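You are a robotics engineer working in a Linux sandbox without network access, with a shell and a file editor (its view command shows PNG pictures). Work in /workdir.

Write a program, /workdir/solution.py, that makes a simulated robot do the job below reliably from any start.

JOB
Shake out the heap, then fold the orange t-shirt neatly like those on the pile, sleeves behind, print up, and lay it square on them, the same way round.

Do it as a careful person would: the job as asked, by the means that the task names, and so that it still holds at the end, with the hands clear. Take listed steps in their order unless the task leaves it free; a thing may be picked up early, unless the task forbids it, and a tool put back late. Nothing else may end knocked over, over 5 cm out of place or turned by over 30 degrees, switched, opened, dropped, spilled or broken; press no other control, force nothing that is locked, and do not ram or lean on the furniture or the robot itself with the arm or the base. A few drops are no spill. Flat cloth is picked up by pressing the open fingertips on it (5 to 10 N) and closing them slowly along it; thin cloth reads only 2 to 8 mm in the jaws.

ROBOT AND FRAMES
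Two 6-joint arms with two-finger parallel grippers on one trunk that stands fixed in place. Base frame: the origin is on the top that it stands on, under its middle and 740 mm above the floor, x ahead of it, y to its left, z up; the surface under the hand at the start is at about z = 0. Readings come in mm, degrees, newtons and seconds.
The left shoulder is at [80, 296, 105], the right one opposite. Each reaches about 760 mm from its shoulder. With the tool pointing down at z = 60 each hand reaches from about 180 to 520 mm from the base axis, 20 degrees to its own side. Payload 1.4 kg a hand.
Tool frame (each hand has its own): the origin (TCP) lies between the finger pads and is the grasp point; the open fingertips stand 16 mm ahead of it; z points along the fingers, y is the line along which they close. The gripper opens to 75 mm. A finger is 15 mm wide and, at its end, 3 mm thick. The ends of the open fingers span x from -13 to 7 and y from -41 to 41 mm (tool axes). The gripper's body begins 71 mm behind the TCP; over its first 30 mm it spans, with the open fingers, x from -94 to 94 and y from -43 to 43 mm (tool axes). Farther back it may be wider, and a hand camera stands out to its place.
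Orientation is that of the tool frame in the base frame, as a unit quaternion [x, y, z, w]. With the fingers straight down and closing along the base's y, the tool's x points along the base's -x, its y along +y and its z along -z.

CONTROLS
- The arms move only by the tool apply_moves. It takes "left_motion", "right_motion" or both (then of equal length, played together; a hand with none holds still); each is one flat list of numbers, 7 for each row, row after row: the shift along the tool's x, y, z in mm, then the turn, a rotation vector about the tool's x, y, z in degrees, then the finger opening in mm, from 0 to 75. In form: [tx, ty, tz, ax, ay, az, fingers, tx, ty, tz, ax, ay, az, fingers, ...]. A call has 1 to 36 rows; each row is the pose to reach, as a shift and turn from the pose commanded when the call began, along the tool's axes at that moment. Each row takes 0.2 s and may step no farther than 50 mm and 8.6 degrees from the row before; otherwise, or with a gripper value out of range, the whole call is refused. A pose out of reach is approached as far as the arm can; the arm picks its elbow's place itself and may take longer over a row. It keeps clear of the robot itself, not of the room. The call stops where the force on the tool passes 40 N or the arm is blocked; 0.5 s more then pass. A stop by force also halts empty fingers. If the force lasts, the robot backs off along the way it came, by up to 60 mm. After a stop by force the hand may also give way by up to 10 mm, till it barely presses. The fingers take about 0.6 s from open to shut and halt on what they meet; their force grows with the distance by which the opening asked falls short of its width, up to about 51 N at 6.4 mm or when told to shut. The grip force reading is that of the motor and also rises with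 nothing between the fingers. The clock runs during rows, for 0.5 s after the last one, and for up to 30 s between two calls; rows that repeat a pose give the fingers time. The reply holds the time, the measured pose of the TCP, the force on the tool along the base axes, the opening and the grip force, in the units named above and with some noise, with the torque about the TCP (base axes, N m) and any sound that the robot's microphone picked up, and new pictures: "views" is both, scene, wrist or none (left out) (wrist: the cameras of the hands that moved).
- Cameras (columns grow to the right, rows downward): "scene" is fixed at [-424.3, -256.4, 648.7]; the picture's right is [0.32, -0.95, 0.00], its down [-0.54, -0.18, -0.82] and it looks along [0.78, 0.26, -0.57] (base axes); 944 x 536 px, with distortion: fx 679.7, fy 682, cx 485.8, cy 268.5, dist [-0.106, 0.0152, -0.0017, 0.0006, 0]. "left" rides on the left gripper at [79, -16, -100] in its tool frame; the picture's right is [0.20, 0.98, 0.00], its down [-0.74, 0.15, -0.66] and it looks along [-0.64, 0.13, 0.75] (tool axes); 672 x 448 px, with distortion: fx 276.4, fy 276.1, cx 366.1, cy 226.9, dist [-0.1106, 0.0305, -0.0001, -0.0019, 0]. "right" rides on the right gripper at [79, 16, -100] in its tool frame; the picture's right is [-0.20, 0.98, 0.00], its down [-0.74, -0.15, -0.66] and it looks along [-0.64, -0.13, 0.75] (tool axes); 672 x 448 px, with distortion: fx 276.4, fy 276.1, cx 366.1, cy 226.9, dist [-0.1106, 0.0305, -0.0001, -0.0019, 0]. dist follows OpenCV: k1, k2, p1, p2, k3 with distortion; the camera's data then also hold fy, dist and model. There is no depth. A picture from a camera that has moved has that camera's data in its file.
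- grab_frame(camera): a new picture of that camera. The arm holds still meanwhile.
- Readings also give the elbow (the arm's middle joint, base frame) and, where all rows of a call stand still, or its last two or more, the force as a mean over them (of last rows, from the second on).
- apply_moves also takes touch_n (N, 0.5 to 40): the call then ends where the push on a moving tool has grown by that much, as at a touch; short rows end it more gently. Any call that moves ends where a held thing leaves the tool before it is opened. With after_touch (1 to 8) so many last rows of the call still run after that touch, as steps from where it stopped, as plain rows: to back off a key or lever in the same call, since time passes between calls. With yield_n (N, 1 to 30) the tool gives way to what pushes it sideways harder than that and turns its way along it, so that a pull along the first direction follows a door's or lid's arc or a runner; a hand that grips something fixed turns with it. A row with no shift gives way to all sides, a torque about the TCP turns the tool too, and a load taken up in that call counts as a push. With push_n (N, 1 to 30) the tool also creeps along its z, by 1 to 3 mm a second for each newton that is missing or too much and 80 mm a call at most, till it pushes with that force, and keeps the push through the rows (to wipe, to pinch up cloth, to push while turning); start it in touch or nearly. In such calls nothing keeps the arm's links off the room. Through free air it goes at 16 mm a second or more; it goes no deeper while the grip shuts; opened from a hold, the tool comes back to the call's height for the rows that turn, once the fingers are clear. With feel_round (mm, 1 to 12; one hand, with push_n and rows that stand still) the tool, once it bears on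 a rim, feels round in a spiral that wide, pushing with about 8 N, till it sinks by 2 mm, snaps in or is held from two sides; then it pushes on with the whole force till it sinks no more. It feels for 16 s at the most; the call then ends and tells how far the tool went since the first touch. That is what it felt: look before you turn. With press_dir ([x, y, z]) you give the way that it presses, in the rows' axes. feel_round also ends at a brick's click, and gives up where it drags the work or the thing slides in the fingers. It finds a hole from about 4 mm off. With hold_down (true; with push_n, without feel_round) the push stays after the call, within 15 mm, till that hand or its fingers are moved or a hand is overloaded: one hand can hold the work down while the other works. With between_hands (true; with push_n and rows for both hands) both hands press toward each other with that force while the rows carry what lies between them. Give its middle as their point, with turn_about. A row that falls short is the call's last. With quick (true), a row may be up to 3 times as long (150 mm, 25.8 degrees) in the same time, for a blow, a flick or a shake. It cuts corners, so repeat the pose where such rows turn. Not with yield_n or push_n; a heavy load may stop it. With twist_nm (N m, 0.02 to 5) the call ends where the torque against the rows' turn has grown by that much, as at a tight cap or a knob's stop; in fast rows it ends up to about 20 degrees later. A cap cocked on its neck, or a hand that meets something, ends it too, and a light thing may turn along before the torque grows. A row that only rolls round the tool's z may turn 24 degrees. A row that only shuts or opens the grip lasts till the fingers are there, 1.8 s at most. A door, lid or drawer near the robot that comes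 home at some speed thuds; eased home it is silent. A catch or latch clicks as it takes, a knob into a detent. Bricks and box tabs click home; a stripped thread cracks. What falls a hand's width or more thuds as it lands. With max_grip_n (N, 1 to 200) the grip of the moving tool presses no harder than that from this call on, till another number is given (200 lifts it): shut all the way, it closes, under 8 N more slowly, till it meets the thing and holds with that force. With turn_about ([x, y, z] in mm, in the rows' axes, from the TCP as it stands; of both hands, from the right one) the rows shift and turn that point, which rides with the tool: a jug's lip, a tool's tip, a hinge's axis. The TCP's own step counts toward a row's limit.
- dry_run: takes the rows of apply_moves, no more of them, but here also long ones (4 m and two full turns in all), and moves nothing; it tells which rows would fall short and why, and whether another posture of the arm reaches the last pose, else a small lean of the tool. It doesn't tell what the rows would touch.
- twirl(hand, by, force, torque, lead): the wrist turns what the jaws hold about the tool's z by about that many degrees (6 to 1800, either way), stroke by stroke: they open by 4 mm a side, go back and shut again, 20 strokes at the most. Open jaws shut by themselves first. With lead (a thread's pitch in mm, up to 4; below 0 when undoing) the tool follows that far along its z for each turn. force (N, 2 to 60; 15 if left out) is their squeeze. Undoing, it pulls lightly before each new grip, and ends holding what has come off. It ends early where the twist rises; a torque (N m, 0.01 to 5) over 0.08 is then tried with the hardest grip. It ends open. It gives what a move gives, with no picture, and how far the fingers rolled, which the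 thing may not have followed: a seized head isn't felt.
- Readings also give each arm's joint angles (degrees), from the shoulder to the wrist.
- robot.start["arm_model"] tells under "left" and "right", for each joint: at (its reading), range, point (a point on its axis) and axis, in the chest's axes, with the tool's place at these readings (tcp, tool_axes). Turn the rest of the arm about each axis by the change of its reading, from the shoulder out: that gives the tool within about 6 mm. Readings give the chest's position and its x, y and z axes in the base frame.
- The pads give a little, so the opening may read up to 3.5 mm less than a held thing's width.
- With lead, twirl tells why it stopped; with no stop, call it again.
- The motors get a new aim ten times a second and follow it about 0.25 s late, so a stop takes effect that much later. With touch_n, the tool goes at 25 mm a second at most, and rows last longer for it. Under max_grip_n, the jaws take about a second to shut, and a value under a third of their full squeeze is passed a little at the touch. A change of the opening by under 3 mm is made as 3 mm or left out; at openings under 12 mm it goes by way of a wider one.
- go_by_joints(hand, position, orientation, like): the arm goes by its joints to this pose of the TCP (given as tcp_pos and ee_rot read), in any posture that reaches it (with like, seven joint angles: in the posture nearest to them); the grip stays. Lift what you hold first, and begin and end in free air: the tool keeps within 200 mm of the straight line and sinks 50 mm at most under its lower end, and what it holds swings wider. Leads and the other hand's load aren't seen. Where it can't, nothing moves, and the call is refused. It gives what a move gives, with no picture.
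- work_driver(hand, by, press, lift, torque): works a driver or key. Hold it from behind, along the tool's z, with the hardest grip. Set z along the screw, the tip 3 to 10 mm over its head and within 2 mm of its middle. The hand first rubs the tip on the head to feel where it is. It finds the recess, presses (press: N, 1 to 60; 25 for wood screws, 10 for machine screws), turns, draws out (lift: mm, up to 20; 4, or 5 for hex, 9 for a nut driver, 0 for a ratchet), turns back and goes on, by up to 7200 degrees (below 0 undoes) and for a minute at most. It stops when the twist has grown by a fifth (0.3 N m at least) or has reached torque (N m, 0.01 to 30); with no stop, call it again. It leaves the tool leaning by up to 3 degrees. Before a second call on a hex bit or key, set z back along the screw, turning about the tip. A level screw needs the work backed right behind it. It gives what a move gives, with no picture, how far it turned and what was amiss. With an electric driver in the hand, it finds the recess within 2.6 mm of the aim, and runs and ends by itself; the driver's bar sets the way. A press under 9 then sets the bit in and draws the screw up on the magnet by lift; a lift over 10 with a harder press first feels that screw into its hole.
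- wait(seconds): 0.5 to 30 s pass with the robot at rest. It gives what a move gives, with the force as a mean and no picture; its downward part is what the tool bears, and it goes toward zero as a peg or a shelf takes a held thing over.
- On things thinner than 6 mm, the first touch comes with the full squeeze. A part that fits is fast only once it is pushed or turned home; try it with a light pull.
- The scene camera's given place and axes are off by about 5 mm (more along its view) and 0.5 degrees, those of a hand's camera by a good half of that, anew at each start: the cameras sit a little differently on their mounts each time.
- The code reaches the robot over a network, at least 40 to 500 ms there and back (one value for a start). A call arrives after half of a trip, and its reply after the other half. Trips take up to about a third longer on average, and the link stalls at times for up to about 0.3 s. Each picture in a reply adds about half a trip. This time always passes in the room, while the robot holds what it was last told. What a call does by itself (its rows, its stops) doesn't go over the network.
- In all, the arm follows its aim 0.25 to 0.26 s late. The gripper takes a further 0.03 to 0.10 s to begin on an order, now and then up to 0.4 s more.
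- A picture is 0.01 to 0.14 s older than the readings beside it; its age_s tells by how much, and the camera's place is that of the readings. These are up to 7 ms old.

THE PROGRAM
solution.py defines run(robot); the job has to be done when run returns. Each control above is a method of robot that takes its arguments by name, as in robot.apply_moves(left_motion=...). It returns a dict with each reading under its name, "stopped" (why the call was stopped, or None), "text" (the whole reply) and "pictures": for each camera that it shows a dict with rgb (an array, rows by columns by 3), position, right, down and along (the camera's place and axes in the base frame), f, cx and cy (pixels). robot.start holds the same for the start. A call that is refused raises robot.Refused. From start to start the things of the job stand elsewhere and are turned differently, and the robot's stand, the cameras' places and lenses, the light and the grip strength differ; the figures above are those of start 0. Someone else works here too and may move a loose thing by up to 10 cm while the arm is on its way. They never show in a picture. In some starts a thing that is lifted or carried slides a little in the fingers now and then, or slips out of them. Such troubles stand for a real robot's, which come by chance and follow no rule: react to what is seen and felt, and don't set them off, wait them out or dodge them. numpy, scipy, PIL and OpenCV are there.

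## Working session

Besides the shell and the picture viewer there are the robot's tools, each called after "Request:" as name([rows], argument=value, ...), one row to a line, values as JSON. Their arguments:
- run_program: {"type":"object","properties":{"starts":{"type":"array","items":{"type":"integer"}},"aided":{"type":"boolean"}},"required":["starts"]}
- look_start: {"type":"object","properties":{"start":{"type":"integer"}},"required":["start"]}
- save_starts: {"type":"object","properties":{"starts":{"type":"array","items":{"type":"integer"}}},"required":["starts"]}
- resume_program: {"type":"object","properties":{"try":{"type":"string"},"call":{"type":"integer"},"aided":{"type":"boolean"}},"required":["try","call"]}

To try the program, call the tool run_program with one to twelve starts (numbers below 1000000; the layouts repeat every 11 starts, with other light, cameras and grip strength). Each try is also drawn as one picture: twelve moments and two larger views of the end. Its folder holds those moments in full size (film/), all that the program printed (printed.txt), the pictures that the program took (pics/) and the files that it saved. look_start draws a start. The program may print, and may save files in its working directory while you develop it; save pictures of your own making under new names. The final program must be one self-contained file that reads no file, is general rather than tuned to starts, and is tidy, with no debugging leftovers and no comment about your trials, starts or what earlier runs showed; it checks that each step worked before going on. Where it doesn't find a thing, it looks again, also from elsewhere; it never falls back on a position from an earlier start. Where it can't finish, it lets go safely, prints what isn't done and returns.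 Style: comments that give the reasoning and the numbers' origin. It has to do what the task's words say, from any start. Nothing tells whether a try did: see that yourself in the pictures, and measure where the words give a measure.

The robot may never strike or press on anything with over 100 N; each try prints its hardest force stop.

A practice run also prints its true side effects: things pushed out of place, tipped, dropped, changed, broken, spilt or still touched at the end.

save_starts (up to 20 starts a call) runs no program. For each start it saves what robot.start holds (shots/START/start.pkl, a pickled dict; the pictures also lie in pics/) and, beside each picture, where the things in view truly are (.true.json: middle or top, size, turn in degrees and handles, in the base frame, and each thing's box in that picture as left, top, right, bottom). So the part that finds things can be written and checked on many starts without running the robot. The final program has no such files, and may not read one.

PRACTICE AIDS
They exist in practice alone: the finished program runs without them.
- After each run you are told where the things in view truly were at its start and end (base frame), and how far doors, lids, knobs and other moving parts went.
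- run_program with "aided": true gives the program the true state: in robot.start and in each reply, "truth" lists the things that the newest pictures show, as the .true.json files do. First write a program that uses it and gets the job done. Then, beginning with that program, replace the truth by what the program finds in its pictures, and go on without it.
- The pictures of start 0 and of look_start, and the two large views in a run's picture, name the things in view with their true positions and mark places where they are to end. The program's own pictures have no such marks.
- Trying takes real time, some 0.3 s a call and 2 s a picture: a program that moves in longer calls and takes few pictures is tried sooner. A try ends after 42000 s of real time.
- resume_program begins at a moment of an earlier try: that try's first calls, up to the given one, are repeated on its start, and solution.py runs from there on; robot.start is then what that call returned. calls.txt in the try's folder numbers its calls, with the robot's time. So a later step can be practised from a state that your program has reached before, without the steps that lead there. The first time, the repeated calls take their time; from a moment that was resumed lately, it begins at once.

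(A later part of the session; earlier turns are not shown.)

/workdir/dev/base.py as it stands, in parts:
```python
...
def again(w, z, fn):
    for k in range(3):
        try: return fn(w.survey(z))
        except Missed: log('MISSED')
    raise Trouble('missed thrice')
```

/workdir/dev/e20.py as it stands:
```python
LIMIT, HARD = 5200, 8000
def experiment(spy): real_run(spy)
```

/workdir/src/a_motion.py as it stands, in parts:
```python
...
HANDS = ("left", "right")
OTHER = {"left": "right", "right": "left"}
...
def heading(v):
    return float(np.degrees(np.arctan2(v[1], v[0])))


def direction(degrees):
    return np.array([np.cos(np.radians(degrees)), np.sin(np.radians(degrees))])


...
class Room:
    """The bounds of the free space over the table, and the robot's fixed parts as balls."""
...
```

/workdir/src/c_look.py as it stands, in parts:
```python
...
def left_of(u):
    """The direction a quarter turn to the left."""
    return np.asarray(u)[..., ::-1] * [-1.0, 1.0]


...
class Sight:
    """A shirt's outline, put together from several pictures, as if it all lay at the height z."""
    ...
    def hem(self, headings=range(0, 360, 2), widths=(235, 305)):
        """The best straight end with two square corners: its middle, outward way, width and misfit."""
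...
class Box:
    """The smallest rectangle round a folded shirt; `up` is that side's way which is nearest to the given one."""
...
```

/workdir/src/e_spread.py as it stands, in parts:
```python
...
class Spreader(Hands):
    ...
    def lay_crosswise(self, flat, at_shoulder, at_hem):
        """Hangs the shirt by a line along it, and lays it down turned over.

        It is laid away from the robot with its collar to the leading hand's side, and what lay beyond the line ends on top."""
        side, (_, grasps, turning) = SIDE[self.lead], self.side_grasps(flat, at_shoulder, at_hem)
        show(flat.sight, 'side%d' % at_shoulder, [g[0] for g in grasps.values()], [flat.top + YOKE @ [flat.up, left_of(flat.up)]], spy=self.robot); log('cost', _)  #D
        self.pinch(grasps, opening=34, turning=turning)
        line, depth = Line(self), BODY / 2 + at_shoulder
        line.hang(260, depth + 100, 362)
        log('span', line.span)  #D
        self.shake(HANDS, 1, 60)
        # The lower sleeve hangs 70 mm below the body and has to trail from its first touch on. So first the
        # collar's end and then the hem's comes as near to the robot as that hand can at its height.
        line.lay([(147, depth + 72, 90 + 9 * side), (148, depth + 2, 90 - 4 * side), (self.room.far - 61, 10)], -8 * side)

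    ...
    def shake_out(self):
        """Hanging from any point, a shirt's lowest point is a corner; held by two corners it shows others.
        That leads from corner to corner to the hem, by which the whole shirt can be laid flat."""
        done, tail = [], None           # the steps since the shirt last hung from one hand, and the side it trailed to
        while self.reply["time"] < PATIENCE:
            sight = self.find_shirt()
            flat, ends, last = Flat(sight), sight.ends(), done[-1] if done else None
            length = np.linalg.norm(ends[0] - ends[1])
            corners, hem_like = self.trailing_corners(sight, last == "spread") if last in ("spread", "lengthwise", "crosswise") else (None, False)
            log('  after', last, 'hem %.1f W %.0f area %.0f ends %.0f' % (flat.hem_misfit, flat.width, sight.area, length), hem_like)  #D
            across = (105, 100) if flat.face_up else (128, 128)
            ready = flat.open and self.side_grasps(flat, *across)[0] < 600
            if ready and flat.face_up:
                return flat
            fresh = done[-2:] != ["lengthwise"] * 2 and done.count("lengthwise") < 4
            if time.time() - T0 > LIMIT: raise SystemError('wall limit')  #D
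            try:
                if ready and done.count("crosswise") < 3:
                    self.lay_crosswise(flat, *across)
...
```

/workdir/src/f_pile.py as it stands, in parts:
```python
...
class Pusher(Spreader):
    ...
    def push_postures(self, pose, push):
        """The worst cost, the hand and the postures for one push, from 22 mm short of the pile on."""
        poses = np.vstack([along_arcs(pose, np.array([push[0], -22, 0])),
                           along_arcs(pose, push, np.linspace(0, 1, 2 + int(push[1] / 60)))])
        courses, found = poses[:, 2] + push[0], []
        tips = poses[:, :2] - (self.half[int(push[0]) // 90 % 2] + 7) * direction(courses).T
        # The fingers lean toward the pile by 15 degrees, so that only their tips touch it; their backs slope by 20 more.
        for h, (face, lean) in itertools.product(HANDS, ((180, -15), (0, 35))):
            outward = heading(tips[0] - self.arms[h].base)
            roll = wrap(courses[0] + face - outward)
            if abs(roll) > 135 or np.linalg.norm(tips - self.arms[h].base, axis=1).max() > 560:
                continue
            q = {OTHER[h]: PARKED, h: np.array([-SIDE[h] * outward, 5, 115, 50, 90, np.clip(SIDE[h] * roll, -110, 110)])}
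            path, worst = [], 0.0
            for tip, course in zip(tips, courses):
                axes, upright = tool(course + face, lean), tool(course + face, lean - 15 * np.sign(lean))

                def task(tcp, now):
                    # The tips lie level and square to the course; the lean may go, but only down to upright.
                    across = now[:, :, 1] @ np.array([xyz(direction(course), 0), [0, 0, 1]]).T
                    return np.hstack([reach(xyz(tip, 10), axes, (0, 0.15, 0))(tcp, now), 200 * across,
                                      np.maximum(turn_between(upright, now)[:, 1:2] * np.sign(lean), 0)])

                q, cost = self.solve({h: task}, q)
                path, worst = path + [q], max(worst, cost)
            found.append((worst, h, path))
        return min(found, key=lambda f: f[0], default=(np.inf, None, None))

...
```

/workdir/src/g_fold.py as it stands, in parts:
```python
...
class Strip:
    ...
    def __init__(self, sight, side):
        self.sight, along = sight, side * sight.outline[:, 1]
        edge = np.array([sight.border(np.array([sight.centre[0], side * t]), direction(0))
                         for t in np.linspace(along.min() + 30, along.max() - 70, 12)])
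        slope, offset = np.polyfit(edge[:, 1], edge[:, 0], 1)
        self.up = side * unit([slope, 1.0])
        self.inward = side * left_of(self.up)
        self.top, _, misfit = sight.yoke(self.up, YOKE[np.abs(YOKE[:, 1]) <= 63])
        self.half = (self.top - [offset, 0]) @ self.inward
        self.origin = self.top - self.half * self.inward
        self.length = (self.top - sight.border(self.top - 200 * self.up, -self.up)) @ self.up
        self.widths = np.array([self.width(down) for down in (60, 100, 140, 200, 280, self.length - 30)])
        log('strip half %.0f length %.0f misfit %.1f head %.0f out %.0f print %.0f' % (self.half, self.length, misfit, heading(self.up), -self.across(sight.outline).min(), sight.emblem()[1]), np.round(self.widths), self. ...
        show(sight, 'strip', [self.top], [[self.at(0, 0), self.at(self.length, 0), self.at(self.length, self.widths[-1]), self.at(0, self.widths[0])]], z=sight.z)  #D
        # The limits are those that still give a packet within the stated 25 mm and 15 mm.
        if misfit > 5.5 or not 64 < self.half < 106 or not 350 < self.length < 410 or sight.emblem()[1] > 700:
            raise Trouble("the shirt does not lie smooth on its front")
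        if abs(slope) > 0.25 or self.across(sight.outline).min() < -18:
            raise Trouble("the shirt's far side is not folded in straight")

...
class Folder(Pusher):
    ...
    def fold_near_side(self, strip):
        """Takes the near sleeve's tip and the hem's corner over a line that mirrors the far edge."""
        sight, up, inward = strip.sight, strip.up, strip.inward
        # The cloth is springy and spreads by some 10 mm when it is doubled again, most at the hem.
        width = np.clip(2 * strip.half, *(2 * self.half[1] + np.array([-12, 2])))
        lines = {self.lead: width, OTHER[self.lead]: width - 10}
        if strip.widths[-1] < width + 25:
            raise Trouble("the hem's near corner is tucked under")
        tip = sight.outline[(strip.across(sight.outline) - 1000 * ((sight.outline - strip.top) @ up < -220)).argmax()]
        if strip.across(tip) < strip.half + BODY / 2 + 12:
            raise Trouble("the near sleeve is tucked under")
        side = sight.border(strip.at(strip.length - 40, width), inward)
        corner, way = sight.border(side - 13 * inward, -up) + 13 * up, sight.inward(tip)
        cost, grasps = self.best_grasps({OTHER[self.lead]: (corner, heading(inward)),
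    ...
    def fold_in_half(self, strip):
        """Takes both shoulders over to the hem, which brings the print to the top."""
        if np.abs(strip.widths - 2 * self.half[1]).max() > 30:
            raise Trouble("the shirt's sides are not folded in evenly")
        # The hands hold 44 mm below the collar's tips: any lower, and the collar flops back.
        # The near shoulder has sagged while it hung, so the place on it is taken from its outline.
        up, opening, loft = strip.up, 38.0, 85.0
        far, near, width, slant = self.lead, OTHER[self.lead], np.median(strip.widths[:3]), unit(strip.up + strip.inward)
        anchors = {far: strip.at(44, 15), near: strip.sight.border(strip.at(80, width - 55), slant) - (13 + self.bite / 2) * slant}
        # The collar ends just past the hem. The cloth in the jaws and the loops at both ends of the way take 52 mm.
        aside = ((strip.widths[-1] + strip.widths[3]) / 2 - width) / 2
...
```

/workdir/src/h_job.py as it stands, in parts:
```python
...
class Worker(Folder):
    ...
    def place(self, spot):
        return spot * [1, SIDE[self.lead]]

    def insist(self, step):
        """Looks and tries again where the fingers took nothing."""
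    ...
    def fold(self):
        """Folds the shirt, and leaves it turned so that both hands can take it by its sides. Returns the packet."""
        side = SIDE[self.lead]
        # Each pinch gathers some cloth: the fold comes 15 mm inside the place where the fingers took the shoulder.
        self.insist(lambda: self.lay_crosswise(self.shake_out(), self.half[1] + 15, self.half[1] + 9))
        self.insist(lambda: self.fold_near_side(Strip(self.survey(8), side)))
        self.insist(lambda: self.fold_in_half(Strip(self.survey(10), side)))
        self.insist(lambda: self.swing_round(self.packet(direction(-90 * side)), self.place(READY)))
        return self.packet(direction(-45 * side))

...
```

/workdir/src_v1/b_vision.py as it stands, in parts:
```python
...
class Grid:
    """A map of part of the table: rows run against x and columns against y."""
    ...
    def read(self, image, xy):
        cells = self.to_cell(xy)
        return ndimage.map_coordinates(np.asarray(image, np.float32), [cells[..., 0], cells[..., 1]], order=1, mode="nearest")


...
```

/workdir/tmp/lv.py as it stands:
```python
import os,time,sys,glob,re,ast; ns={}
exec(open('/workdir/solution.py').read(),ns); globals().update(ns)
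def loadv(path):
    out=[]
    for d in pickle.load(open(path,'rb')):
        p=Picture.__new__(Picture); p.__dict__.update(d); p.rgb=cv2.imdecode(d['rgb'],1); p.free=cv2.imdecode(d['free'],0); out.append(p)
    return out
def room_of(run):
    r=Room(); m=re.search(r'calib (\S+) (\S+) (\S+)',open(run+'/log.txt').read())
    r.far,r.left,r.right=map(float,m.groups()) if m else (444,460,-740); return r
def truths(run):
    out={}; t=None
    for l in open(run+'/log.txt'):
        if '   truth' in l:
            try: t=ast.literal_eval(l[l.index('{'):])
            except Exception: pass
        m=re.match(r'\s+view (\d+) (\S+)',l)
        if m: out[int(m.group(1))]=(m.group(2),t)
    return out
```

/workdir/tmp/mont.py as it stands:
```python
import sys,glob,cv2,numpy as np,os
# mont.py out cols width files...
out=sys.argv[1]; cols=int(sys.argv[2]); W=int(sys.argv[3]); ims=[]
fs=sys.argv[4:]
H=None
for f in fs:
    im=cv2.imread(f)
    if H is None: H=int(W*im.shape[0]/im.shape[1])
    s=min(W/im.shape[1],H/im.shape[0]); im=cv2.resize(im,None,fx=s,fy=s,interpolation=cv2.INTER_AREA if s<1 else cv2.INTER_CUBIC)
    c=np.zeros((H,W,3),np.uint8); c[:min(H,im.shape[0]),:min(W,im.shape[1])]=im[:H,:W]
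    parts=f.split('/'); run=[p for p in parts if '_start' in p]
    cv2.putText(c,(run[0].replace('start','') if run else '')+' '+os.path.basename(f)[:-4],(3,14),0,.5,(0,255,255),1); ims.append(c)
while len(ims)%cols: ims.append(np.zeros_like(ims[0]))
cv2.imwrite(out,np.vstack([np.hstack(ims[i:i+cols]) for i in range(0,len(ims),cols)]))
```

```bash
cd /workdir; grep -vE "truth" runs/030_start5/log.txt | cut -c1-175; ls runs/030_start5
```

```text
#1 go_by 0 rows t=84.8 wall=718 
#2 go_by 0 rows t=85.8 wall=721 
#3 apply 14 rows t=89.8 wall=730  | l [232. 305. 242.] F[ 1. -1.  1.] o73.5 g0 | r [ 185. -457.  231.] F[0. 1. 2.] o74.8 g0
#4 wait 0 rows t=91.0 wall=733 
#6 apply 35 rows t=99.5 wall=748  | l [232. 306. 242.] F[ 1.  0. -0.] o73.5 g0 | r [ 186. -450.  228.] F[ 1. -0.  1.] o74.8 g0
#7 wait 0 rows t=100.8 wall=751 
pile [ 215.2 -486.6] 2 [181.5 167. ] 0.95 [('orange', [207.0, 14.0], 0), ('blue', [220.0, -482.0], 2.0), ('grey', [227.0, -488.0], 0.0)]
  view 1 pile call 8 area 28668 unseen 0
#9 apply 26 rows t=107.7 wall=766  | l [259. 129. 316.] F[-0.  2. -0.] o73.5 g0 | r [ 260. -129.  314.] F[-1. -0. -1.] o74.8 g0
#10 wait 0 rows t=109.0 wall=770 
  flat: yoke 1.9 print 2036 up True length 274
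  after None hem 2.3 W 285 area 77868 ends 430 False
  view 2 side101 call 12 area 77868 unseen 0
cost 19.720468345102642
#13 apply 34 rows t=118.7 wall=793  | l [315. 138.  78.] F[ 0. -1. -0.] o34.0 g0 | r [116. 111.  76.] F[-0.  0. -0.] o33.8 g0
#14 apply 4 rows t=120.3 wall=813  | l [316. 138.  18.] F[0. 0. 6.] o34.0 g0 | r [116. 113.  27.] F[ 0. -2.  8.] o33.8 g1
level {'right': np.float64(12.872528886461282), 'left': np.float64(0.40921244180809424)}
#15 apply 8 rows t=123.0 wall=890  | l [316. 138.  17.] F[-0. -0.  4.] o3.2 g58 | r [117. 112.  28.] F[-1. -1.  3.] o3.0 g58
#16 apply 15 rows t=127.1 wall=1006  | l [256.  97. 347.] F[1. 0. 2.] o3.0 g57 | r [249. -93. 353.] F[-1. -0. -2.] o3.0 g58
#17 apply 3 rows t=131.9 wall=1102 stopped in row 3 (right hand): the force on the tool changed by as much as was asked; the commanded pose now lies on the row's line, as far 
#18 apply 1 rows t=132.9 wall=1112  | l [255. 172. 350.] F[ 0.  0. -0.] o3.0 g58 | r [ 248. -174.  355.] F[1. 2. 2.] o3.0 g58
span 331.1378902423018
#19 apply 4 rows t=134.5 wall=1127  | l [255. 172. 348.] F[ 1. -1. -1.] o3.0 g58 | r [ 248. -175.  353.] F[ 0.  1. -1.] o3.0 g58
#20 apply 25 rows t=140.8 wall=1198  | l [378. 181.  21.] F[-2. -2. -1.] o3.0 g58 | r [ 383. -164.   31.] F[-1.  2.  0.] o3.0 g58
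#21 apply 5 rows t=142.7 wall=1222  | l [377. 186.  85.] F[ 0. -1. -2.] o29.5 g0 | r [ 380. -174.   96.] F[-2. -2. -1.] o30.0 g0
#22 apply 25 rows t=148.6 wall=1232  | l [262. 130. 311.] F[ 1. -0. -1.] o74.5 g0 | r [ 262. -135.  314.] F[-1.  1. -2.] o73.0 g0
#23 wait 0 rows t=149.9 wall=1234 
#26 go_by 0 rows t=151.9 wall=1239 
#27 go_by 0 rows t=152.9 wall=1240 
strip half 94 length 381 misfit 2.9 head -90 out 2 print 0 [214. 275. 271. 233. 237. 237.] [ 411.2 -186.6]
  view 3 strip call 27 area 88420 unseen 0
cost 0.05276819013771922 sleeve tip 282.8695099337957 width 174.98633322418593
  view 4 fold1 call 27 area 88420 unseen 0
#28 apply 24 rows t=160.0 wall=1251  | l [186. 200.  80.] F[ 1. -0.  0.] o29.5 g0 | r [140. -74.  77.] F[1. 1. 0.] o29.0 g0
#29 apply 4 rows t=161.7 wall=1262  | l [186. 200.  19.] F[-0. -1.  7.] o29.5 g0 | r [139. -74.  23.] F[ 0. -0.  9.] o29.0 g0
level {'left': np.float64(-0.4361332627662726), 'right': np.float64(6.750869222612781)}
#30 apply 8 rows t=164.1 wall=1295  | l [191. 200.  18.] F[ 0. -1.  9.] o2.5 g37 | r [142. -74.  23.] F[0. 1. 6.] o3.2 g58
travel {'left': np.float64(93.99971434354393), 'right': np.float64(161.88242711460697)}
#31 apply 17 rows t=168.5 wall=1356  | l [283. 197.  39.] F[ 1. -0.  0.] o2.5 g37 | r [305. -77.  34.] F[-1. -1.  1.] o3.0 g58
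#32 apply 5 rows t=170.4 wall=1378  | l [290. 198.  97.] F[-1.  1. -1.] o28.5 g0 | r [316. -77.  92.] F[-3. -2. -0.] o28.0 g0
#33 apply 26 rows t=176.6 wall=1389  | l [260. 128. 314.] F[ 0. -0. -0.] o75.0 g0 | r [ 261. -128.  315.] F[1. 0. 1.] o73.0 g0
#34 wait 0 rows t=177.9 wall=1391 
strip half 95 length 379 misfit 2.6 head -89 out 2 print 0 [180. 175. 176. 175. 176. 170.] [ 414.2 -183.1]
  view 5 strip call 36 area 64668 unseen 0
  plan [246, 170, 166, 139, 142, 141, 342]
  half (45, 35) 342
  plan [277, 172, 155, 145, 157, 126, 404]
  half (30, 35) 404
  plan [234, 150, 149, 147, 159, 146, 226]
  half (60, 35) 234
  plan [156, 153, 151, 145, 153, 147, 202]
  half (45, 15) 202
  plan [695, 247, 116, 112, 118, 173, 290]
  plan [731, 287, 162, 176, 135, 123, 346]
  half (15, 50) 695
  plan [295, 137, 116, 113, 128, 160, 334]
  plan [400, 203, 158, 144, 145, 140, 326]
  half (15, 35) 334
  view 6 half call 36 area 64668 unseen 0
#37 apply 19 rows t=188.7 wall=1414  | l [ 195. -132.   89.] F[-1.  3. -1.] o38.2 g0 | r [ 424. -161.   96.] F[ 0. -0.  0.] o38.0 g0
#38 apply 6 rows t=190.8 wall=1418  | l [ 239. -136.   67.] F[-0.  1. -1.] o38.2 g0 | r [ 389. -162.   73.] F[-1. -0. -0.] o38.0 g0
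#39 apply 4 rows t=192.5 wall=1428  | l [ 241. -142.   16.] F[ 0. -0.  2.] o38.2 g0 | r [ 395. -160.   22.] F[-6. -1. 11.] o38.0 g0
level {'left': np.float64(10.635121933856095), 'right': np.float64(9.754354691035717)}
#40 apply 8 rows t=195.1 wall=1469  | l [ 254. -134.   17.] F[-1. -2.  2.] o2.5 g32 | r [ 396. -144.   25.] F[-1. -1.  2.] o4.0 g16
#41 apply 19 rows t=199.9 wall=1554  | l [247. 207.  31.] F[ 1. -0.  0.] o2.5 g32 | r [380. 201.  43.] F[-2. -3.  0.] o3.8 g16
#43 apply 9 rows t=203.1 wall=1600  | l [244. 240.  92.] F[ 1. -1. -0.] o24.0 g0 | r [376. 236. 102.] F[-1. -2.  0.] o23.5 g0
#44 apply 28 rows t=209.8 wall=1613  | l [260. 128. 316.] F[-0.  1. -1.] o75.0 g0 | r [ 261. -128.  315.] F[1. 0. 2.] o75.0 g0
#45 wait 0 rows t=211.0 wall=1615 
packet [318.  146.1] 84 [183.7 193.2] 0.92 [('orange', [312.0, 137.0], 0)]
  view 7 packet call 47 area 32708 unseen 0
  print 3464.0 [-18.5  -6. ] extent [ -91.1 -100.9] [98.9 98.6] like [193.5 179. ]
course 38.18093507602805
  plan [0, 0, 0, 0, 0, 0, 0, 2]
  plan [0, 0, 0, 0, 0, 0, 0, 19]
#48 apply 33 rows t=220.6 wall=1632  | l [232. 306. 242.] F[-1.  0.  0.] o57.0 g0 | r [310.  55. 127.] F[-0.  1.  0.] o57.0 g0
#49 apply 1 rows t=221.6 wall=1633  | r [311.  55. 102.] F[-0.  0.  1.] o57.0 g0
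#50 apply 4 rows t=223.2 wall=1637  | r [310.  58.  40.] F[-1. -1.  3.] o56.8 g0
level {'right': np.float64(5.118370334058593)}
#51 apply 4 rows t=224.8 wall=1644  | r [312.  75.  40.] F[-0. -3.  3.] o56.8 g0
#52 apply 8 rows t=227.2 wall=1673  | r [312.  69.  25.] F[0. 1. 1.] o4.0 g41
#53 apply 16 rows t=231.2 wall=1742  | r [161.  62.  30.] F[ 1. -2.  1.] o4.0 g41
#54 apply 9 rows t=233.9 wall=1778  | r [125.  30. 115.] F[ 1.  0. -1.] o26.0 g0
#55 apply 28 rows t=241.0 wall=1793  | l [260. 128. 315.] F[-0.  0.  0.] o75.0 g0 | r [ 260. -129.  314.] F[0. 0. 0.] o75.0 g0
#56 wait 0 rows t=242.2 wall=1795 
packet [225.9 107. ] 38 [188.  190.8] 0.94 [('orange', [219.0, 103.0], 0)]
  view 8 packet call 58 area 33780 unseen 0
  print 3484.0 [-25.8  -5.9] extent [-95.3 -95.7] [96.9 96.4] like [193.5 179. ]
#59 apply 14 rows t=247.6 wall=1806  | l [233. 305. 242.] F[ 0. -1.  0.] o75.0 g0 | r [ 192. -458.  232.] F[-2.  1. -4.] o75.0 g0
#60 wait 0 rows t=248.9 wall=1808 
#62 apply 35 rows t=257.5 wall=1822  | l [232. 306. 242.] F[-0. -1.  0.] o75.0 g0 | r [ 186. -450.  228.] F[-1. -2.  1.] o75.0 g0
#63 wait 0 rows t=258.7 wall=1824 
pile [ 215.2 -486.6] 2 [182.5 166.7] 0.95 [('orange', [219.0, 103.0], 0), ('blue', [220.0, -482.0], 2.0), ('grey', [227.0, -488.0], 0.0)]
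  view 9 pile call 64 area 28800 unseen 0
  push plan [ 0. 70.  0.] [ 90. 280.   0.] 4.1 2
  expect [ 292.2 -483.9    2. ]
#65 apply 34 rows t=279.2 wall=1865  | l [232. 306. 242.] F[1. 0. 1.] o75.0 g0 | r [  75. -497.  146.] F[ 1. -1.  0.] o75.0 g0
#66 apply 7 rows t=281.5 wall=1868  | r [  79. -498.   17.] F[-4.  0. 11.] o75.0 g0
level 2.297007388479674
#67 apply 9 rows t=284.1 wall=1875  | r [ 180. -494.   22.] F[-1. -0.  0.] o75.0 g0
#69 apply 6 rows t=286.5 wall=1882  | r [ 156. -494.  144.] F[-0. -0. -1.] o75.0 g0
#70 apply 4 rows t=288.2 wall=1885  | l [232. 306. 241.] F[-1. -0. -0.] o75.0 g0 | r [ 260. -469.  242.] F[-1. -1. -1.] o75.0 g0
#71 wait 0 rows t=289.5 wall=1886 
#73 apply 4 rows t=291.8 wall=1891  | l [232. 306. 241.] F[-0. -1.  1.] o75.0 g0 | r [ 208. -484.  239.] F[ 0. -1.  1.] o75.0 g0
#74 wait 0 rows t=293.0 wall=1894 
pile [ 283.8 -484.6] 3 [180.3 164.9] 0.94 [('orange', [219.0, 103.0], 0), ('blue', [289.0, -481.0], 3.0), ('grey', [293.0, -486.0], 2.0)]
  view 10 pile call 75 area 28056 unseen 0
  push plan [ 90. 280.   0.] 2.3 1
  expect [ 276.1 -204.6    3. ]
#76 apply 14 rows t=309.8 wall=1935  | l [232. 306. 241.] F[-0.  0.  1.] o75.0 g0 | r [ 293. -612.  147.] F[-3.  3. -2.] o75.0 g0
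#77 apply 7 rows t=312.0 wall=1939  | r [ 296. -607.   17.] F[ 1. -0.  4.] o75.0 g0
level 1.7879183200802693
#78 apply 24 rows t=317.9 wall=1964  | r [ 282. -305.   20.] F[-0. -1.  1.] o75.0 g0
#80 apply 6 rows t=320.4 wall=1973  | r [ 281. -327.  142.] F[ 0. -0. -1.] o75.0 g0
#81 apply 5 rows t=322.4 wall=1977  | l [232. 306. 241.] F[ 0. -1.  0.] o75.0 g0 | r [ 253. -235.  217.] F[ 2. -1.  2.] o75.0 g0
#82 wait 0 rows t=323.7 wall=1980 
#84 apply 2 rows t=325.4 wall=1984  | l [232. 306. 241.] F[0. 0. 1.] o75.0 g0 | r [ 214. -239.  221.] F[1. 0. 2.] o75.0 g0
#85 wait 0 rows t=326.7 wall=1987 
pile [ 272.2 -205.3] 7 [178.  164.9] 0.95 [('orange', [219.0, 103.0], 0), ('blue', [275.0, -202.0], 7.0), ('grey', [278.0, -203.0], 5.0)]
  view 11 pile call 86 area 27788 unseen 0
SLID [ 279.2 -204.5    7. ] goal [ 278. -200.    0.]
#87 apply 14 rows t=331.2 wall=1995  | l [260. 129. 315.] F[ 0. -0.  2.] o75.0 g0 | r [ 260. -130.  314.] F[-0. -1. -1.] o75.0 g0
#88 wait 0 rows t=332.5 wall=1996 
packet [225.2 107.9] 38 [188.3 193.7] 0.94 [('orange', [219.0, 103.0], 0), ('blue', [275.0, -202.0], 7.0), ('grey', [278.0, -203.0], 5.0)]
  view 12 packet call 90 area 34344 unseen 0
  print 3544.0 [-26.3  -5. ] extent [-95.5 -97.2] [96.9 98. ] like [190.  176.9]
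  plan [131, 101, 7, 60, 227, 0, 81, 37, 0, 1, 18]
  plan [441, 333, 74, 7, 116, 0, 81, 37, 0, 1, 18]
#91 apply 15 rows t=339.2 wall=2010  | l [172. 231. 131.] F[ 0. -1.  1.] o63.0 g0 | r [324.  15. 123.] F[-0. -1.  0.] o61.5 g0
#92 apply 2 rows t=340.8 wall=2013  | l [195. 197. 101.] F[1. 2. 1.] o63.0 g0 | r [299.  51.  98.] F[ 0. -1. -0.] o61.5 g0
#93 apply 4 rows t=342.5 wall=2016  | l [196. 197.  33.] F[ 0. -0.  0.] o63.0 g0 | r [300.  53.  39.] F[-0. -3.  4.] o61.2 g0
level {'left': np.float64(-1.751751450040139), 'right': np.float64(6.762442515908809)}
#94 apply 4 rows t=344.1 wall=2026  | l [214. 177.  32.] F[-3.  4.  5.] o63.0 g0 | r [282.  75.  40.] F[ 1. -4.  5.] o61.5 g0
#95 apply 8 rows t=346.6 wall=2070  | l [211. 185.  21.] F[ 2. -3.  3.] o7.0 g35 | r [286.  70.  30.] F[-2.  1.  3.] o7.8 g44
#96 apply 36 rows t=355.1 wall=2379  | l [155. -65. 207.] F[ 0. -1.  0.] o6.0 g32 | r [ 184. -213.  210.] F[-1.  2. -1.] o7.2 g42
#97 apply 8 rows t=357.5 wall=2463  | l [ 165. -137.  205.] F[-0.  0. -2.] o6.0 g30 | r [ 173. -287.  209.] F[-0.  3. -0.] o7.0 g40
#99 apply 21 rows t=362.9 wall=2639  | l [ 303. -124.   70.] F[-2. -1. -1.] o6.0 g30 | r [ 309. -278.   66.] F[0. 2. 1.] o7.0 g39
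#100 apply 9 rows t=365.6 wall=2712  | l [293. -67. 146.] F[-0.  1. -2.] o26.2 g0 | r [ 300. -333.  146.] F[-1.  1. -1.] o25.5 g0
#101 apply 16 rows t=369.8 wall=2719  | l [233. 304. 241.] F[-0. -1.  1.] o75.0 g0 | r [ 244. -234.  233.] F[0. 0. 1.] o74.5 g0
#102 wait 0 rows t=371.0 wall=2721 
#104 apply 1 rows t=372.7 wall=2727  | l [233. 305. 240.] F[ 0. -0.  0.] o75.0 g0 | r [ 232. -224.  254.] F[-0. -1. -2.] o74.5 g0
#105 wait 0 rows t=374.0 wall=2729 
packet [ 279.  -210.2] 9 [174.4 191. ] 0.94 [('orange', [272.0, -207.0], 0), ('blue', [275.0, -202.0], 7.0), ('grey', [278.0, -203.0], 5.0)]
  view 13 packet call 106 area 31420 unseen 14
  print 3248.0 [-19.   -5.1] extent [-87.9 -97.6] [93.  96.6] like [190.  176.9]
STACK load [-0.1 -5.7  2. ] edges [[-7.6 15.6]
 [-6.   3.6]]
  push plan [ 90.   85.  -21.2] [270.  370.   11.3] 5.2 2
  expect [ 284.5 -120.1  -14.2]
#107 apply 27 rows t=394.1 wall=2787  | l [232. 305. 240.] F[ 0. -0. -0.] o75.0 g0 | r [ 292. -343.  143.] F[-1.  1. -1.] o74.5 g0
#108 apply 7 rows t=396.4 wall=2805  | r [ 294. -339.   16.] F[ 2. -2. 10.] o74.5 g0
level 3.97963041791758
#109 apply 11 rows t=399.4 wall=2853  | r [ 259. -225.   19.] F[ 1. -2.  0.] o74.5 g0
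#111 apply 6 rows t=401.8 wall=2884  | r [ 252. -248.  140.] F[-2.  1. -1.] o74.5 g0
#112 apply 23 rows t=407.3 wall=2895  | l [232. 305. 240.] F[-0. -0.  1.] o75.0 g0 | r [ 265. -166.  249.] F[-0. -1. -1.] o74.5 g0
#113 wait 0 rows t=408.6 wall=2897 
#115 apply 2 rows t=410.2 wall=2902  | l [232. 306. 240.] F[-0. -0.  0.] o75.0 g0 | r [ 233. -168.  272.] F[ 1.  1. -0.] o74.5 g0
#116 wait 0 rows t=411.5 wall=2904 
pile [ 285.4 -113.8] -12 [177.9 186.3] 0.95 [('orange', [279.0, -112.0], 0), ('blue', [282.0, -110.0], -14.0), ('grey', [278.0, -127.0], -13.0)]
  view 14 pile call 117 area 31556 unseen 17
  push plan [270.  385.   11.3] 3.1 1
  expect [ 228.6 -488.3   -2.8]
#118 apply 22 rows t=428.5 wall=2941  | l [232. 306. 240.] F[ 0. -0.  0.] o75.0 g0 | r [313.  11. 146.] F[1. 1. 1.] o74.5 g0
#119 apply 7 rows t=430.7 wall=2946  | r [313.  12.  20.] F[-0. -1.  3.] o74.5 g0
level 6.101153956542245
#120 apply 36 rows t=438.9 wall=3091  | r [ 236. -367.   27.] F[ 2.  2. -0.] o74.5 g0
Traceback (most recent call last):
  File "solution.py", line 1861, in run
    try: experiment(SPY); log('FINISHED')
         ~~~~~~~~~~^^^^^
  File "solution.py", line 1877, in experiment
    w.slide_home()
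    ~~~~~~~~~~~~^^
  File "solution.py", line 1751, in slide_home
    self.slide(self.home, np.array([14, 14, 8]))
    ~~~~~~~~~~^^^^^^^^^^^^^^^^^^^^^^^^^^^^^^^^^^
  File "solution.py", line 1480, in slide
    self.push(push)
    ~~~~~~~~~^^^^^^
  File "solution.py", line 1467, in push
    self.move(*[{**beside(q[h], course, 0, level + 4), "pace": 0.35} for q in path])
    ~~~~~~~~~^^^^^^^^^^^^^^^^^^^^^^^^^^^^^^^^^^^^^^^^^^^^^^^^^^^^^^^^^^^^^^^^^^^^^^^
  File "solution.py", line 301, in move
    why = self.play(rows[first:first + 36], options)
  File "solution.py", line 315, in play
    self.reply = self.robot.apply_moves(**motions, **options)
                 ~~~~~~~~~~~~~~~~~~~~~~^^^^^^^^^^^^^^^^^^^^^^
  File "solution.py", line 1807, in call
    if time.time() - T0 > HARD: raise SystemError('hard limit')
                                ^^^^^^^^^^^^^^^^^^^^^^^^^^^^^^^
SystemError: hard limit

calls.txt
film
film.png
h06_down_s.jpg
h09_push_s.jpg
h10_push_s.jpg
h12_over_s.jpg
h13_push_s.jpg
log.txt
pics
printed.txt
solution.py
v01.pkl
v01_pile.jpg
v02.pkl
v02_side101.jpg
v03.pkl
v03_strip.jpg
v04.pkl
v04_fold1.jpg
v05.pkl
v05_strip.jpg
v06.pkl
v06_half.jpg
v07.pkl
v07_packet.jpg
v08.pkl
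v08_packet.jpg
v09.pkl
v09_pile.jpg
v10.pkl
v10_pile.jpg
v11.pkl
v11_pile.jpg
v12.pkl
v12_packet.jpg
v13.pkl
v13_packet.jpg
v14.pkl
v14_pile.jpg
```

View /workdir/runs/030_start5/film.png

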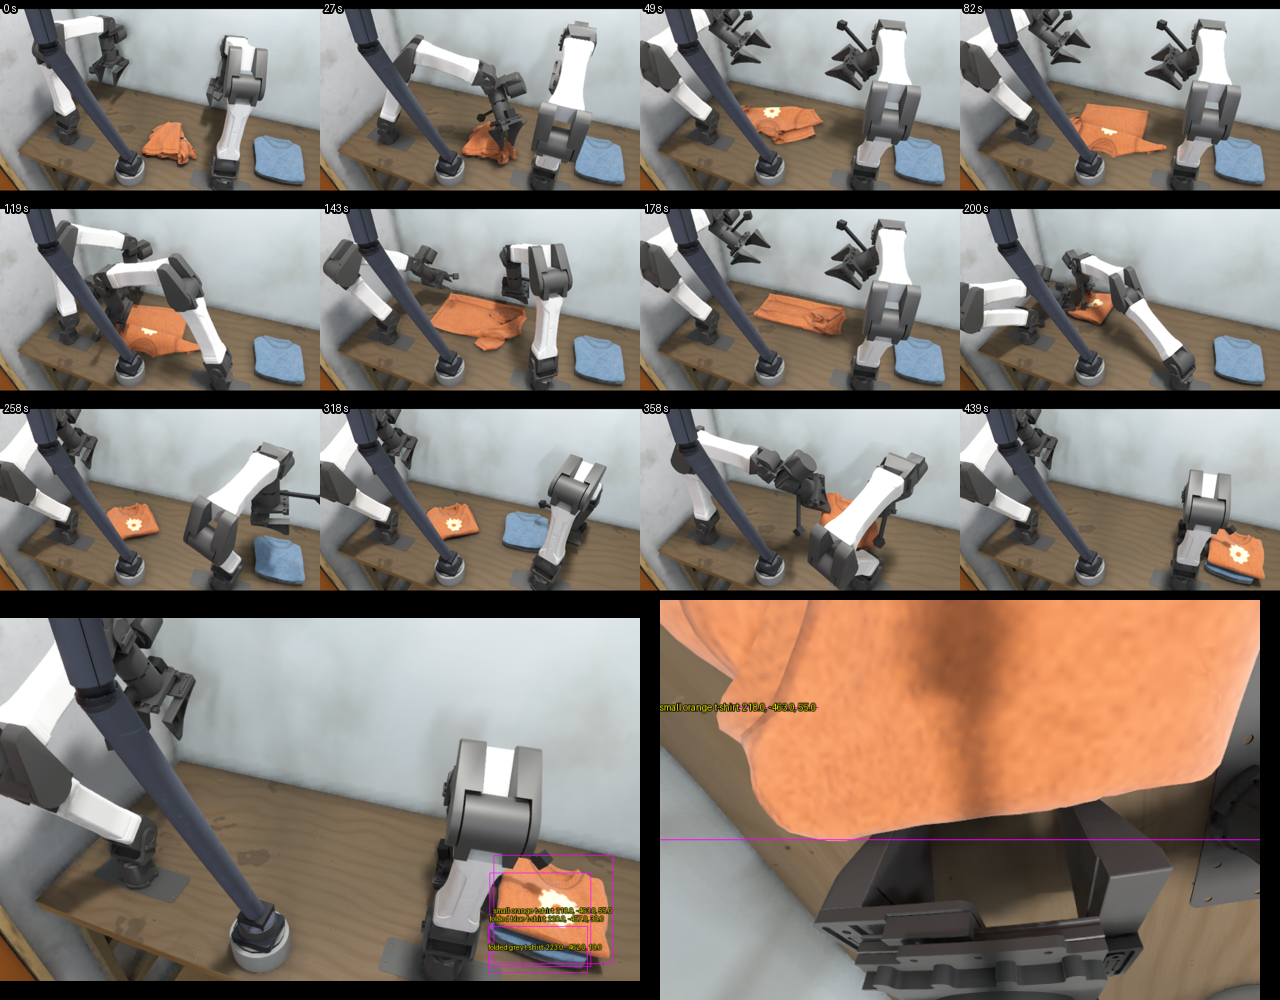

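```bash
cd /workdir/runs/030_start5; python3 ../../tmp/mont.py ../../tmp/m1.jpg 3 620 v03_strip.jpg v06_half.jpg v07_packet.jpg v12_packet.jpg v13_packet.jpg v14_pile.jpg h12_over_s.jpg h13_push_s.jpg $(ls film/* | grep -v json | tail -1); cd ../../tmp; cat > t64.py <<'E'
from lv import *
ns['log']=lambda *a:None
r=Room(); r.far,r.left,r.right=445,460,-740
for v,col,up,zs in ((7,redness,84,(0,5,10,15,20,30)),(12,redness,38,(0,5,10,15,20,30)),(13,redness,9,(35,42,48,55,61,67)),(14,redness,-12,(35,42,48,55,61,67)),(11,blueness,7,(15,20,25,32,40))):
    P=loadv('/workdir/runs/030_start5/v%02d.pkl'%v); print(v,[p.place.round() for p in P])
    for z in zs:
        s=Sight(P,r,z,Grid((50,450),(-400,300),1.5),col); b=Box(s,direction(up)); o=(s.outline-b.centre)@np.array([b.up,left_of(b.up)]).T
        print('   z',z,b.centre.round(),b.size.round(),np.ptp(o,axis=0).round(),'%.0f'%heading(b.up))
E
python3 t64.py; python3 -c "
import json,glob
f=sorted(glob.glob('/workdir/shots/5/pics/*scene*.true.json'))[0]; print(open(f).read()[:1800])"
```

```text
7 [array([231., 145., 438.]), array([ 254., -146.,  443.])]
   z 0 [322. 155.] [200. 203.] [208. 210.] 85
   z 5 [320. 152.] [198. 200.] [206. 207.] 85
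   z 10 [320. 149.] [194. 199.] [201. 207.] 84
   z 15 [319. 148.] [190. 195.] [197. 201.] 85
   z 20 [318. 146.] [184. 193.] [191. 201.] 84
   z 30 [316. 144.] [176. 187.] [179. 193.] 85
12 [array([232., 145., 437.]), array([ 254., -148.,  441.])]
   z 0 [223. 115.] [192. 210.] [196. 214.] 37
   z 5 [224. 112.] [191. 208.] [195. 211.] 37
   z 10 [225. 110.] [191. 204.] [195. 207.] 37
   z 15 [225. 109.] [190. 199.] [195. 202.] 37
   z 20 [225. 108.] [188. 194.] [193. 195.] 38
   z 30 [226. 106.] [182. 184.] [185. 184.] 39
13 [array([ 258., -194.,  355.]), array([ 234., -191.,  378.])]
   z 35 [ 283. -212.] [193. 211.] [201. 217.] 9
   z 42 [ 282. -212.] [189. 208.] [197. 221.] 9
   z 48 [ 281. -211.] [186. 204.] [193. 213.] 9
   z 55 [ 280. -211.] [182. 200.] [188. 213.] 9
   z 61 [ 280. -211.] [178. 196.] [184. 205.] 9
   z 67 [ 279. -211.] [175. 192.] [180. 203.] 9
14 [array([ 276., -131.,  371.]), array([ 226., -137.,  396.])]
   z 35 [ 288. -112.] [193. 204.] [203. 211.] -13
   z 42 [ 288. -112.] [189. 200.] [199. 207.] -13
   z 48 [ 287. -113.] [186. 196.] [193. 200.] -12
   z 55 [ 287. -113.] [183. 192.] [190. 196.] -12
   z 61 [ 286. -114.] [180. 189.] [187. 192.] -12
   z 67 [ 285. -114.] [177. 185.] [183. 188.] -12
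11 [array([ 278., -196.,  338.]), array([ 223., -203.,  344.])]
   z 15 [ 274. -206.] [191. 174.] [196. 176.] 7
   z 20 [ 273. -206.] [188. 172.] [192. 174.] 7
   z 25 [ 273. -206.] [184. 169.] [188. 171.] 7
   z 32 [ 272. -205.] [179. 165.] [182. 167.] 7
   z 40 [ 272. -205.] [173. 161.] [177. 163.] 7
{"time_s": 0.0, "things": [{"name": "small orange t-shirt", "centre": [169.0, -89.0, 22.0], "corners": [[263.0, -28.0, 5.0], [91.0, -3.0, 21.0], [85.0, -161.0, 36.0], [261.0, -103.0, 28.0]], "top_z": 56.0, "own_corners": [[147.0, -4.0, 2.0], [89.0, -75.0, 10.0], [89.0, -159.0, 15.0], [268.0, -50.0, 1.0]], "lies_open": 0.24, "neck": [128.0, -191.0, 7.0], "box": [416, 331, 581, 458]}, {"name": "folded blue t-shirt", "centre": [220.0, -482.0, 30.0], "size": [180.0, 199.0, 20.0], "yaw": -88.0, "tilt": 0, "foot_top_z": [20.0, 41.0], "box": [746, 371, 904, 516]}, {"name": "folded grey t-shirt", "centre": [227.0, -488.0, 10.0], "size": [180.0, 199.0, 20.0], "yaw": -90.0, "tilt": 0, "foot_top_z": [-2.0, 22.0], "box": [749, 422, 897, 523]}]}
```

View /workdir/tmp/m1.jpg

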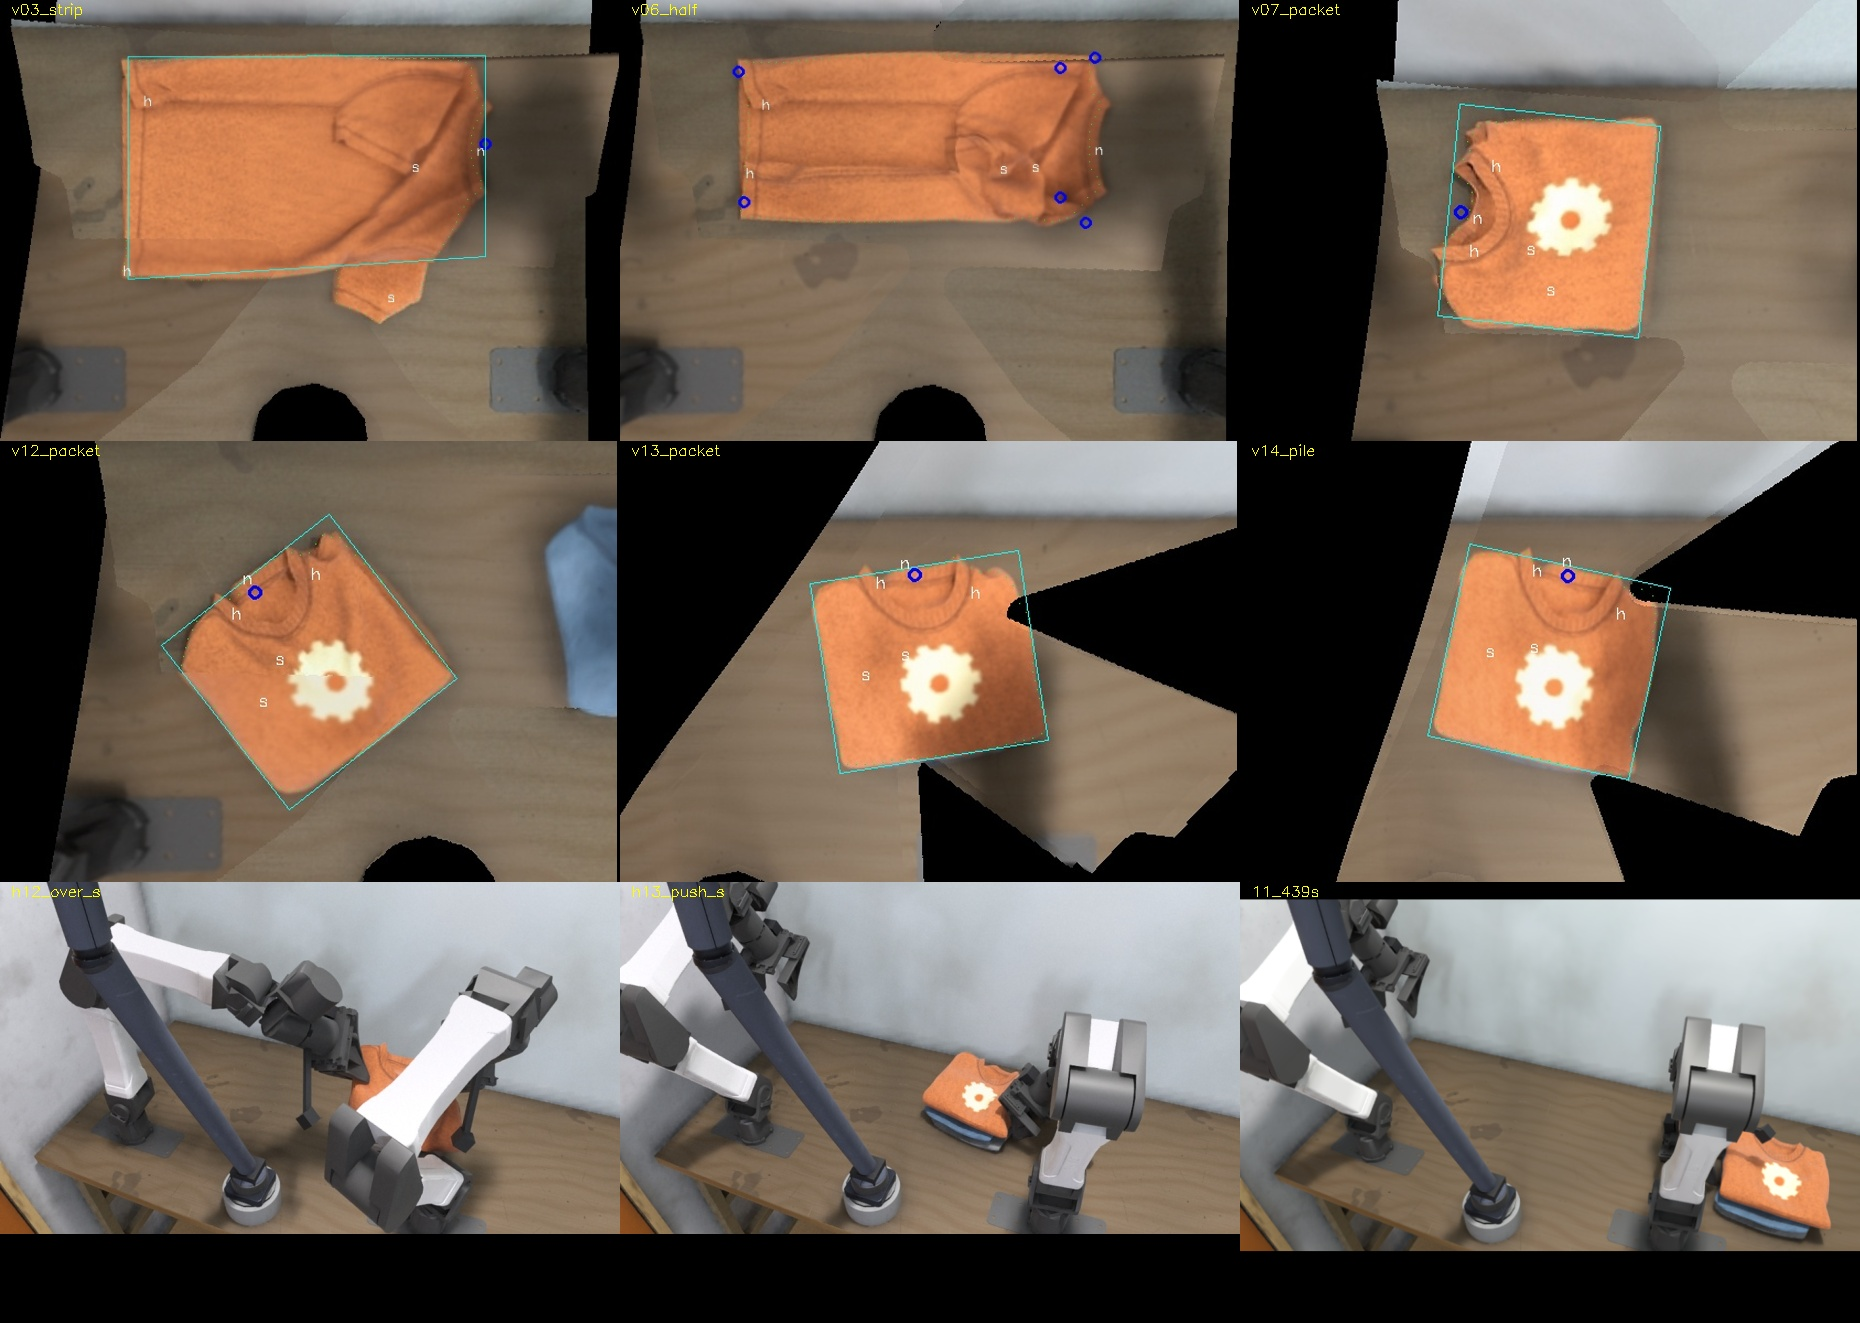

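```bash
cd /workdir; cat tmp/t57.py; python3 - <<'E'
def sub(f,a,b):
    s=open(f).read(); assert s.count(a)==1,(f,a,s.count(a)); open(f,'w').write(s.replace(a,b))
sub('src/h_job.py','''the fold comes 15 mm inside the place where the fingers took the shoulder.
        self.insist(lambda: self.lay_crosswise(self.shake_out(), self.half[1] + 15, self.half[1] + 9))''','''the fold comes some 13 mm inside the place where the fingers took it.
        self.insist(lambda: self.lay_crosswise(self.shake_out(), self.half[1] + 10, self.half[1] + 2))''')
sub('src/e_spread.py','across = (105, 100) if','across = (96, 88) if')
sub('src/e_spread.py','(self.room.far - 61, 10)], -8','(self.room.far - 67, 10)], -8')
sub('src/g_fold.py','not 64 < self.half < 106','not 61 < self.half < 102')
sub('src/g_fold.py','''        # The cloth is springy and spreads by some 10 mm when it is doubled again, most at the hem.
        width = np.clip(2 * strip.half, *(2 * self.half[1] + np.array([-12, 2])))
        lines = {self.lead: width, OTHER[self.lead]: width - 10}''','''        # The cloth is springy and spreads by some 18 mm when it is doubled again.
        width = np.clip(2 * strip.half, *(2 * self.half[1] + np.array([-16, -6])))
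        lines = {self.lead: width, OTHER[self.lead]: width - 6}''')
sub('src/g_fold.py','np.abs(strip.widths - 2 * self.half[1]).max() > 30','np.abs(strip.widths - 2 * self.half[1] + 8).max() > 28')
sub('src/f_pile.py','''        # The fingers lean toward the pile by 15 degrees, so that only their tips touch it; their backs slope by 20 more.
        for h, (face, lean) in itertools.product(HANDS, ((180, -15), (0, 35))):''','''        # The fingers lean toward the pile, so that only their tips touch it, and more so under the orange shirt,
        # which may overhang. Their backs slope by 20 degrees.
        more = 0 if self.load is None else 9
        for h, (face, lean) in itertools.product(HANDS, ((180, -15 - more), (0, 35 + more))):''')
sub('src/f_pile.py','but only down to upright.','but by 15 degrees at most.')
E
dev/mk.sh dev/e20.py
```

```text
from t54 import *
import time,sys
plans=[]
ns['log']=lambda *a: plans.append(' '.join(map(str,a[1:])))
def sim(start,goal,slack,keep=np.zeros((0,2))):
    w.pile=np.array(start,float); goal=np.array(goal,float); plans.clear()
    p=w.plan_push(goal,slack,keep)
    print(np.round(start),'->',goal.round(),plans,flush=True)
rng=np.random.default_rng(0)
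for k in range(24):
    p=np.array([rng.uniform(70,235),rng.uniform(-535,-465),rng.uniform(-26,26)])
    if w.cramped(p[None,None],np.array([270.]),np.zeros((0,2)))[0]>10: print('skip',p.round()); continue
    sim(p,(275,-200,0),np.array([14,25,10]))
    sim((275,-200,0),p,np.array([14,14,8]))
1875 solution.py
```

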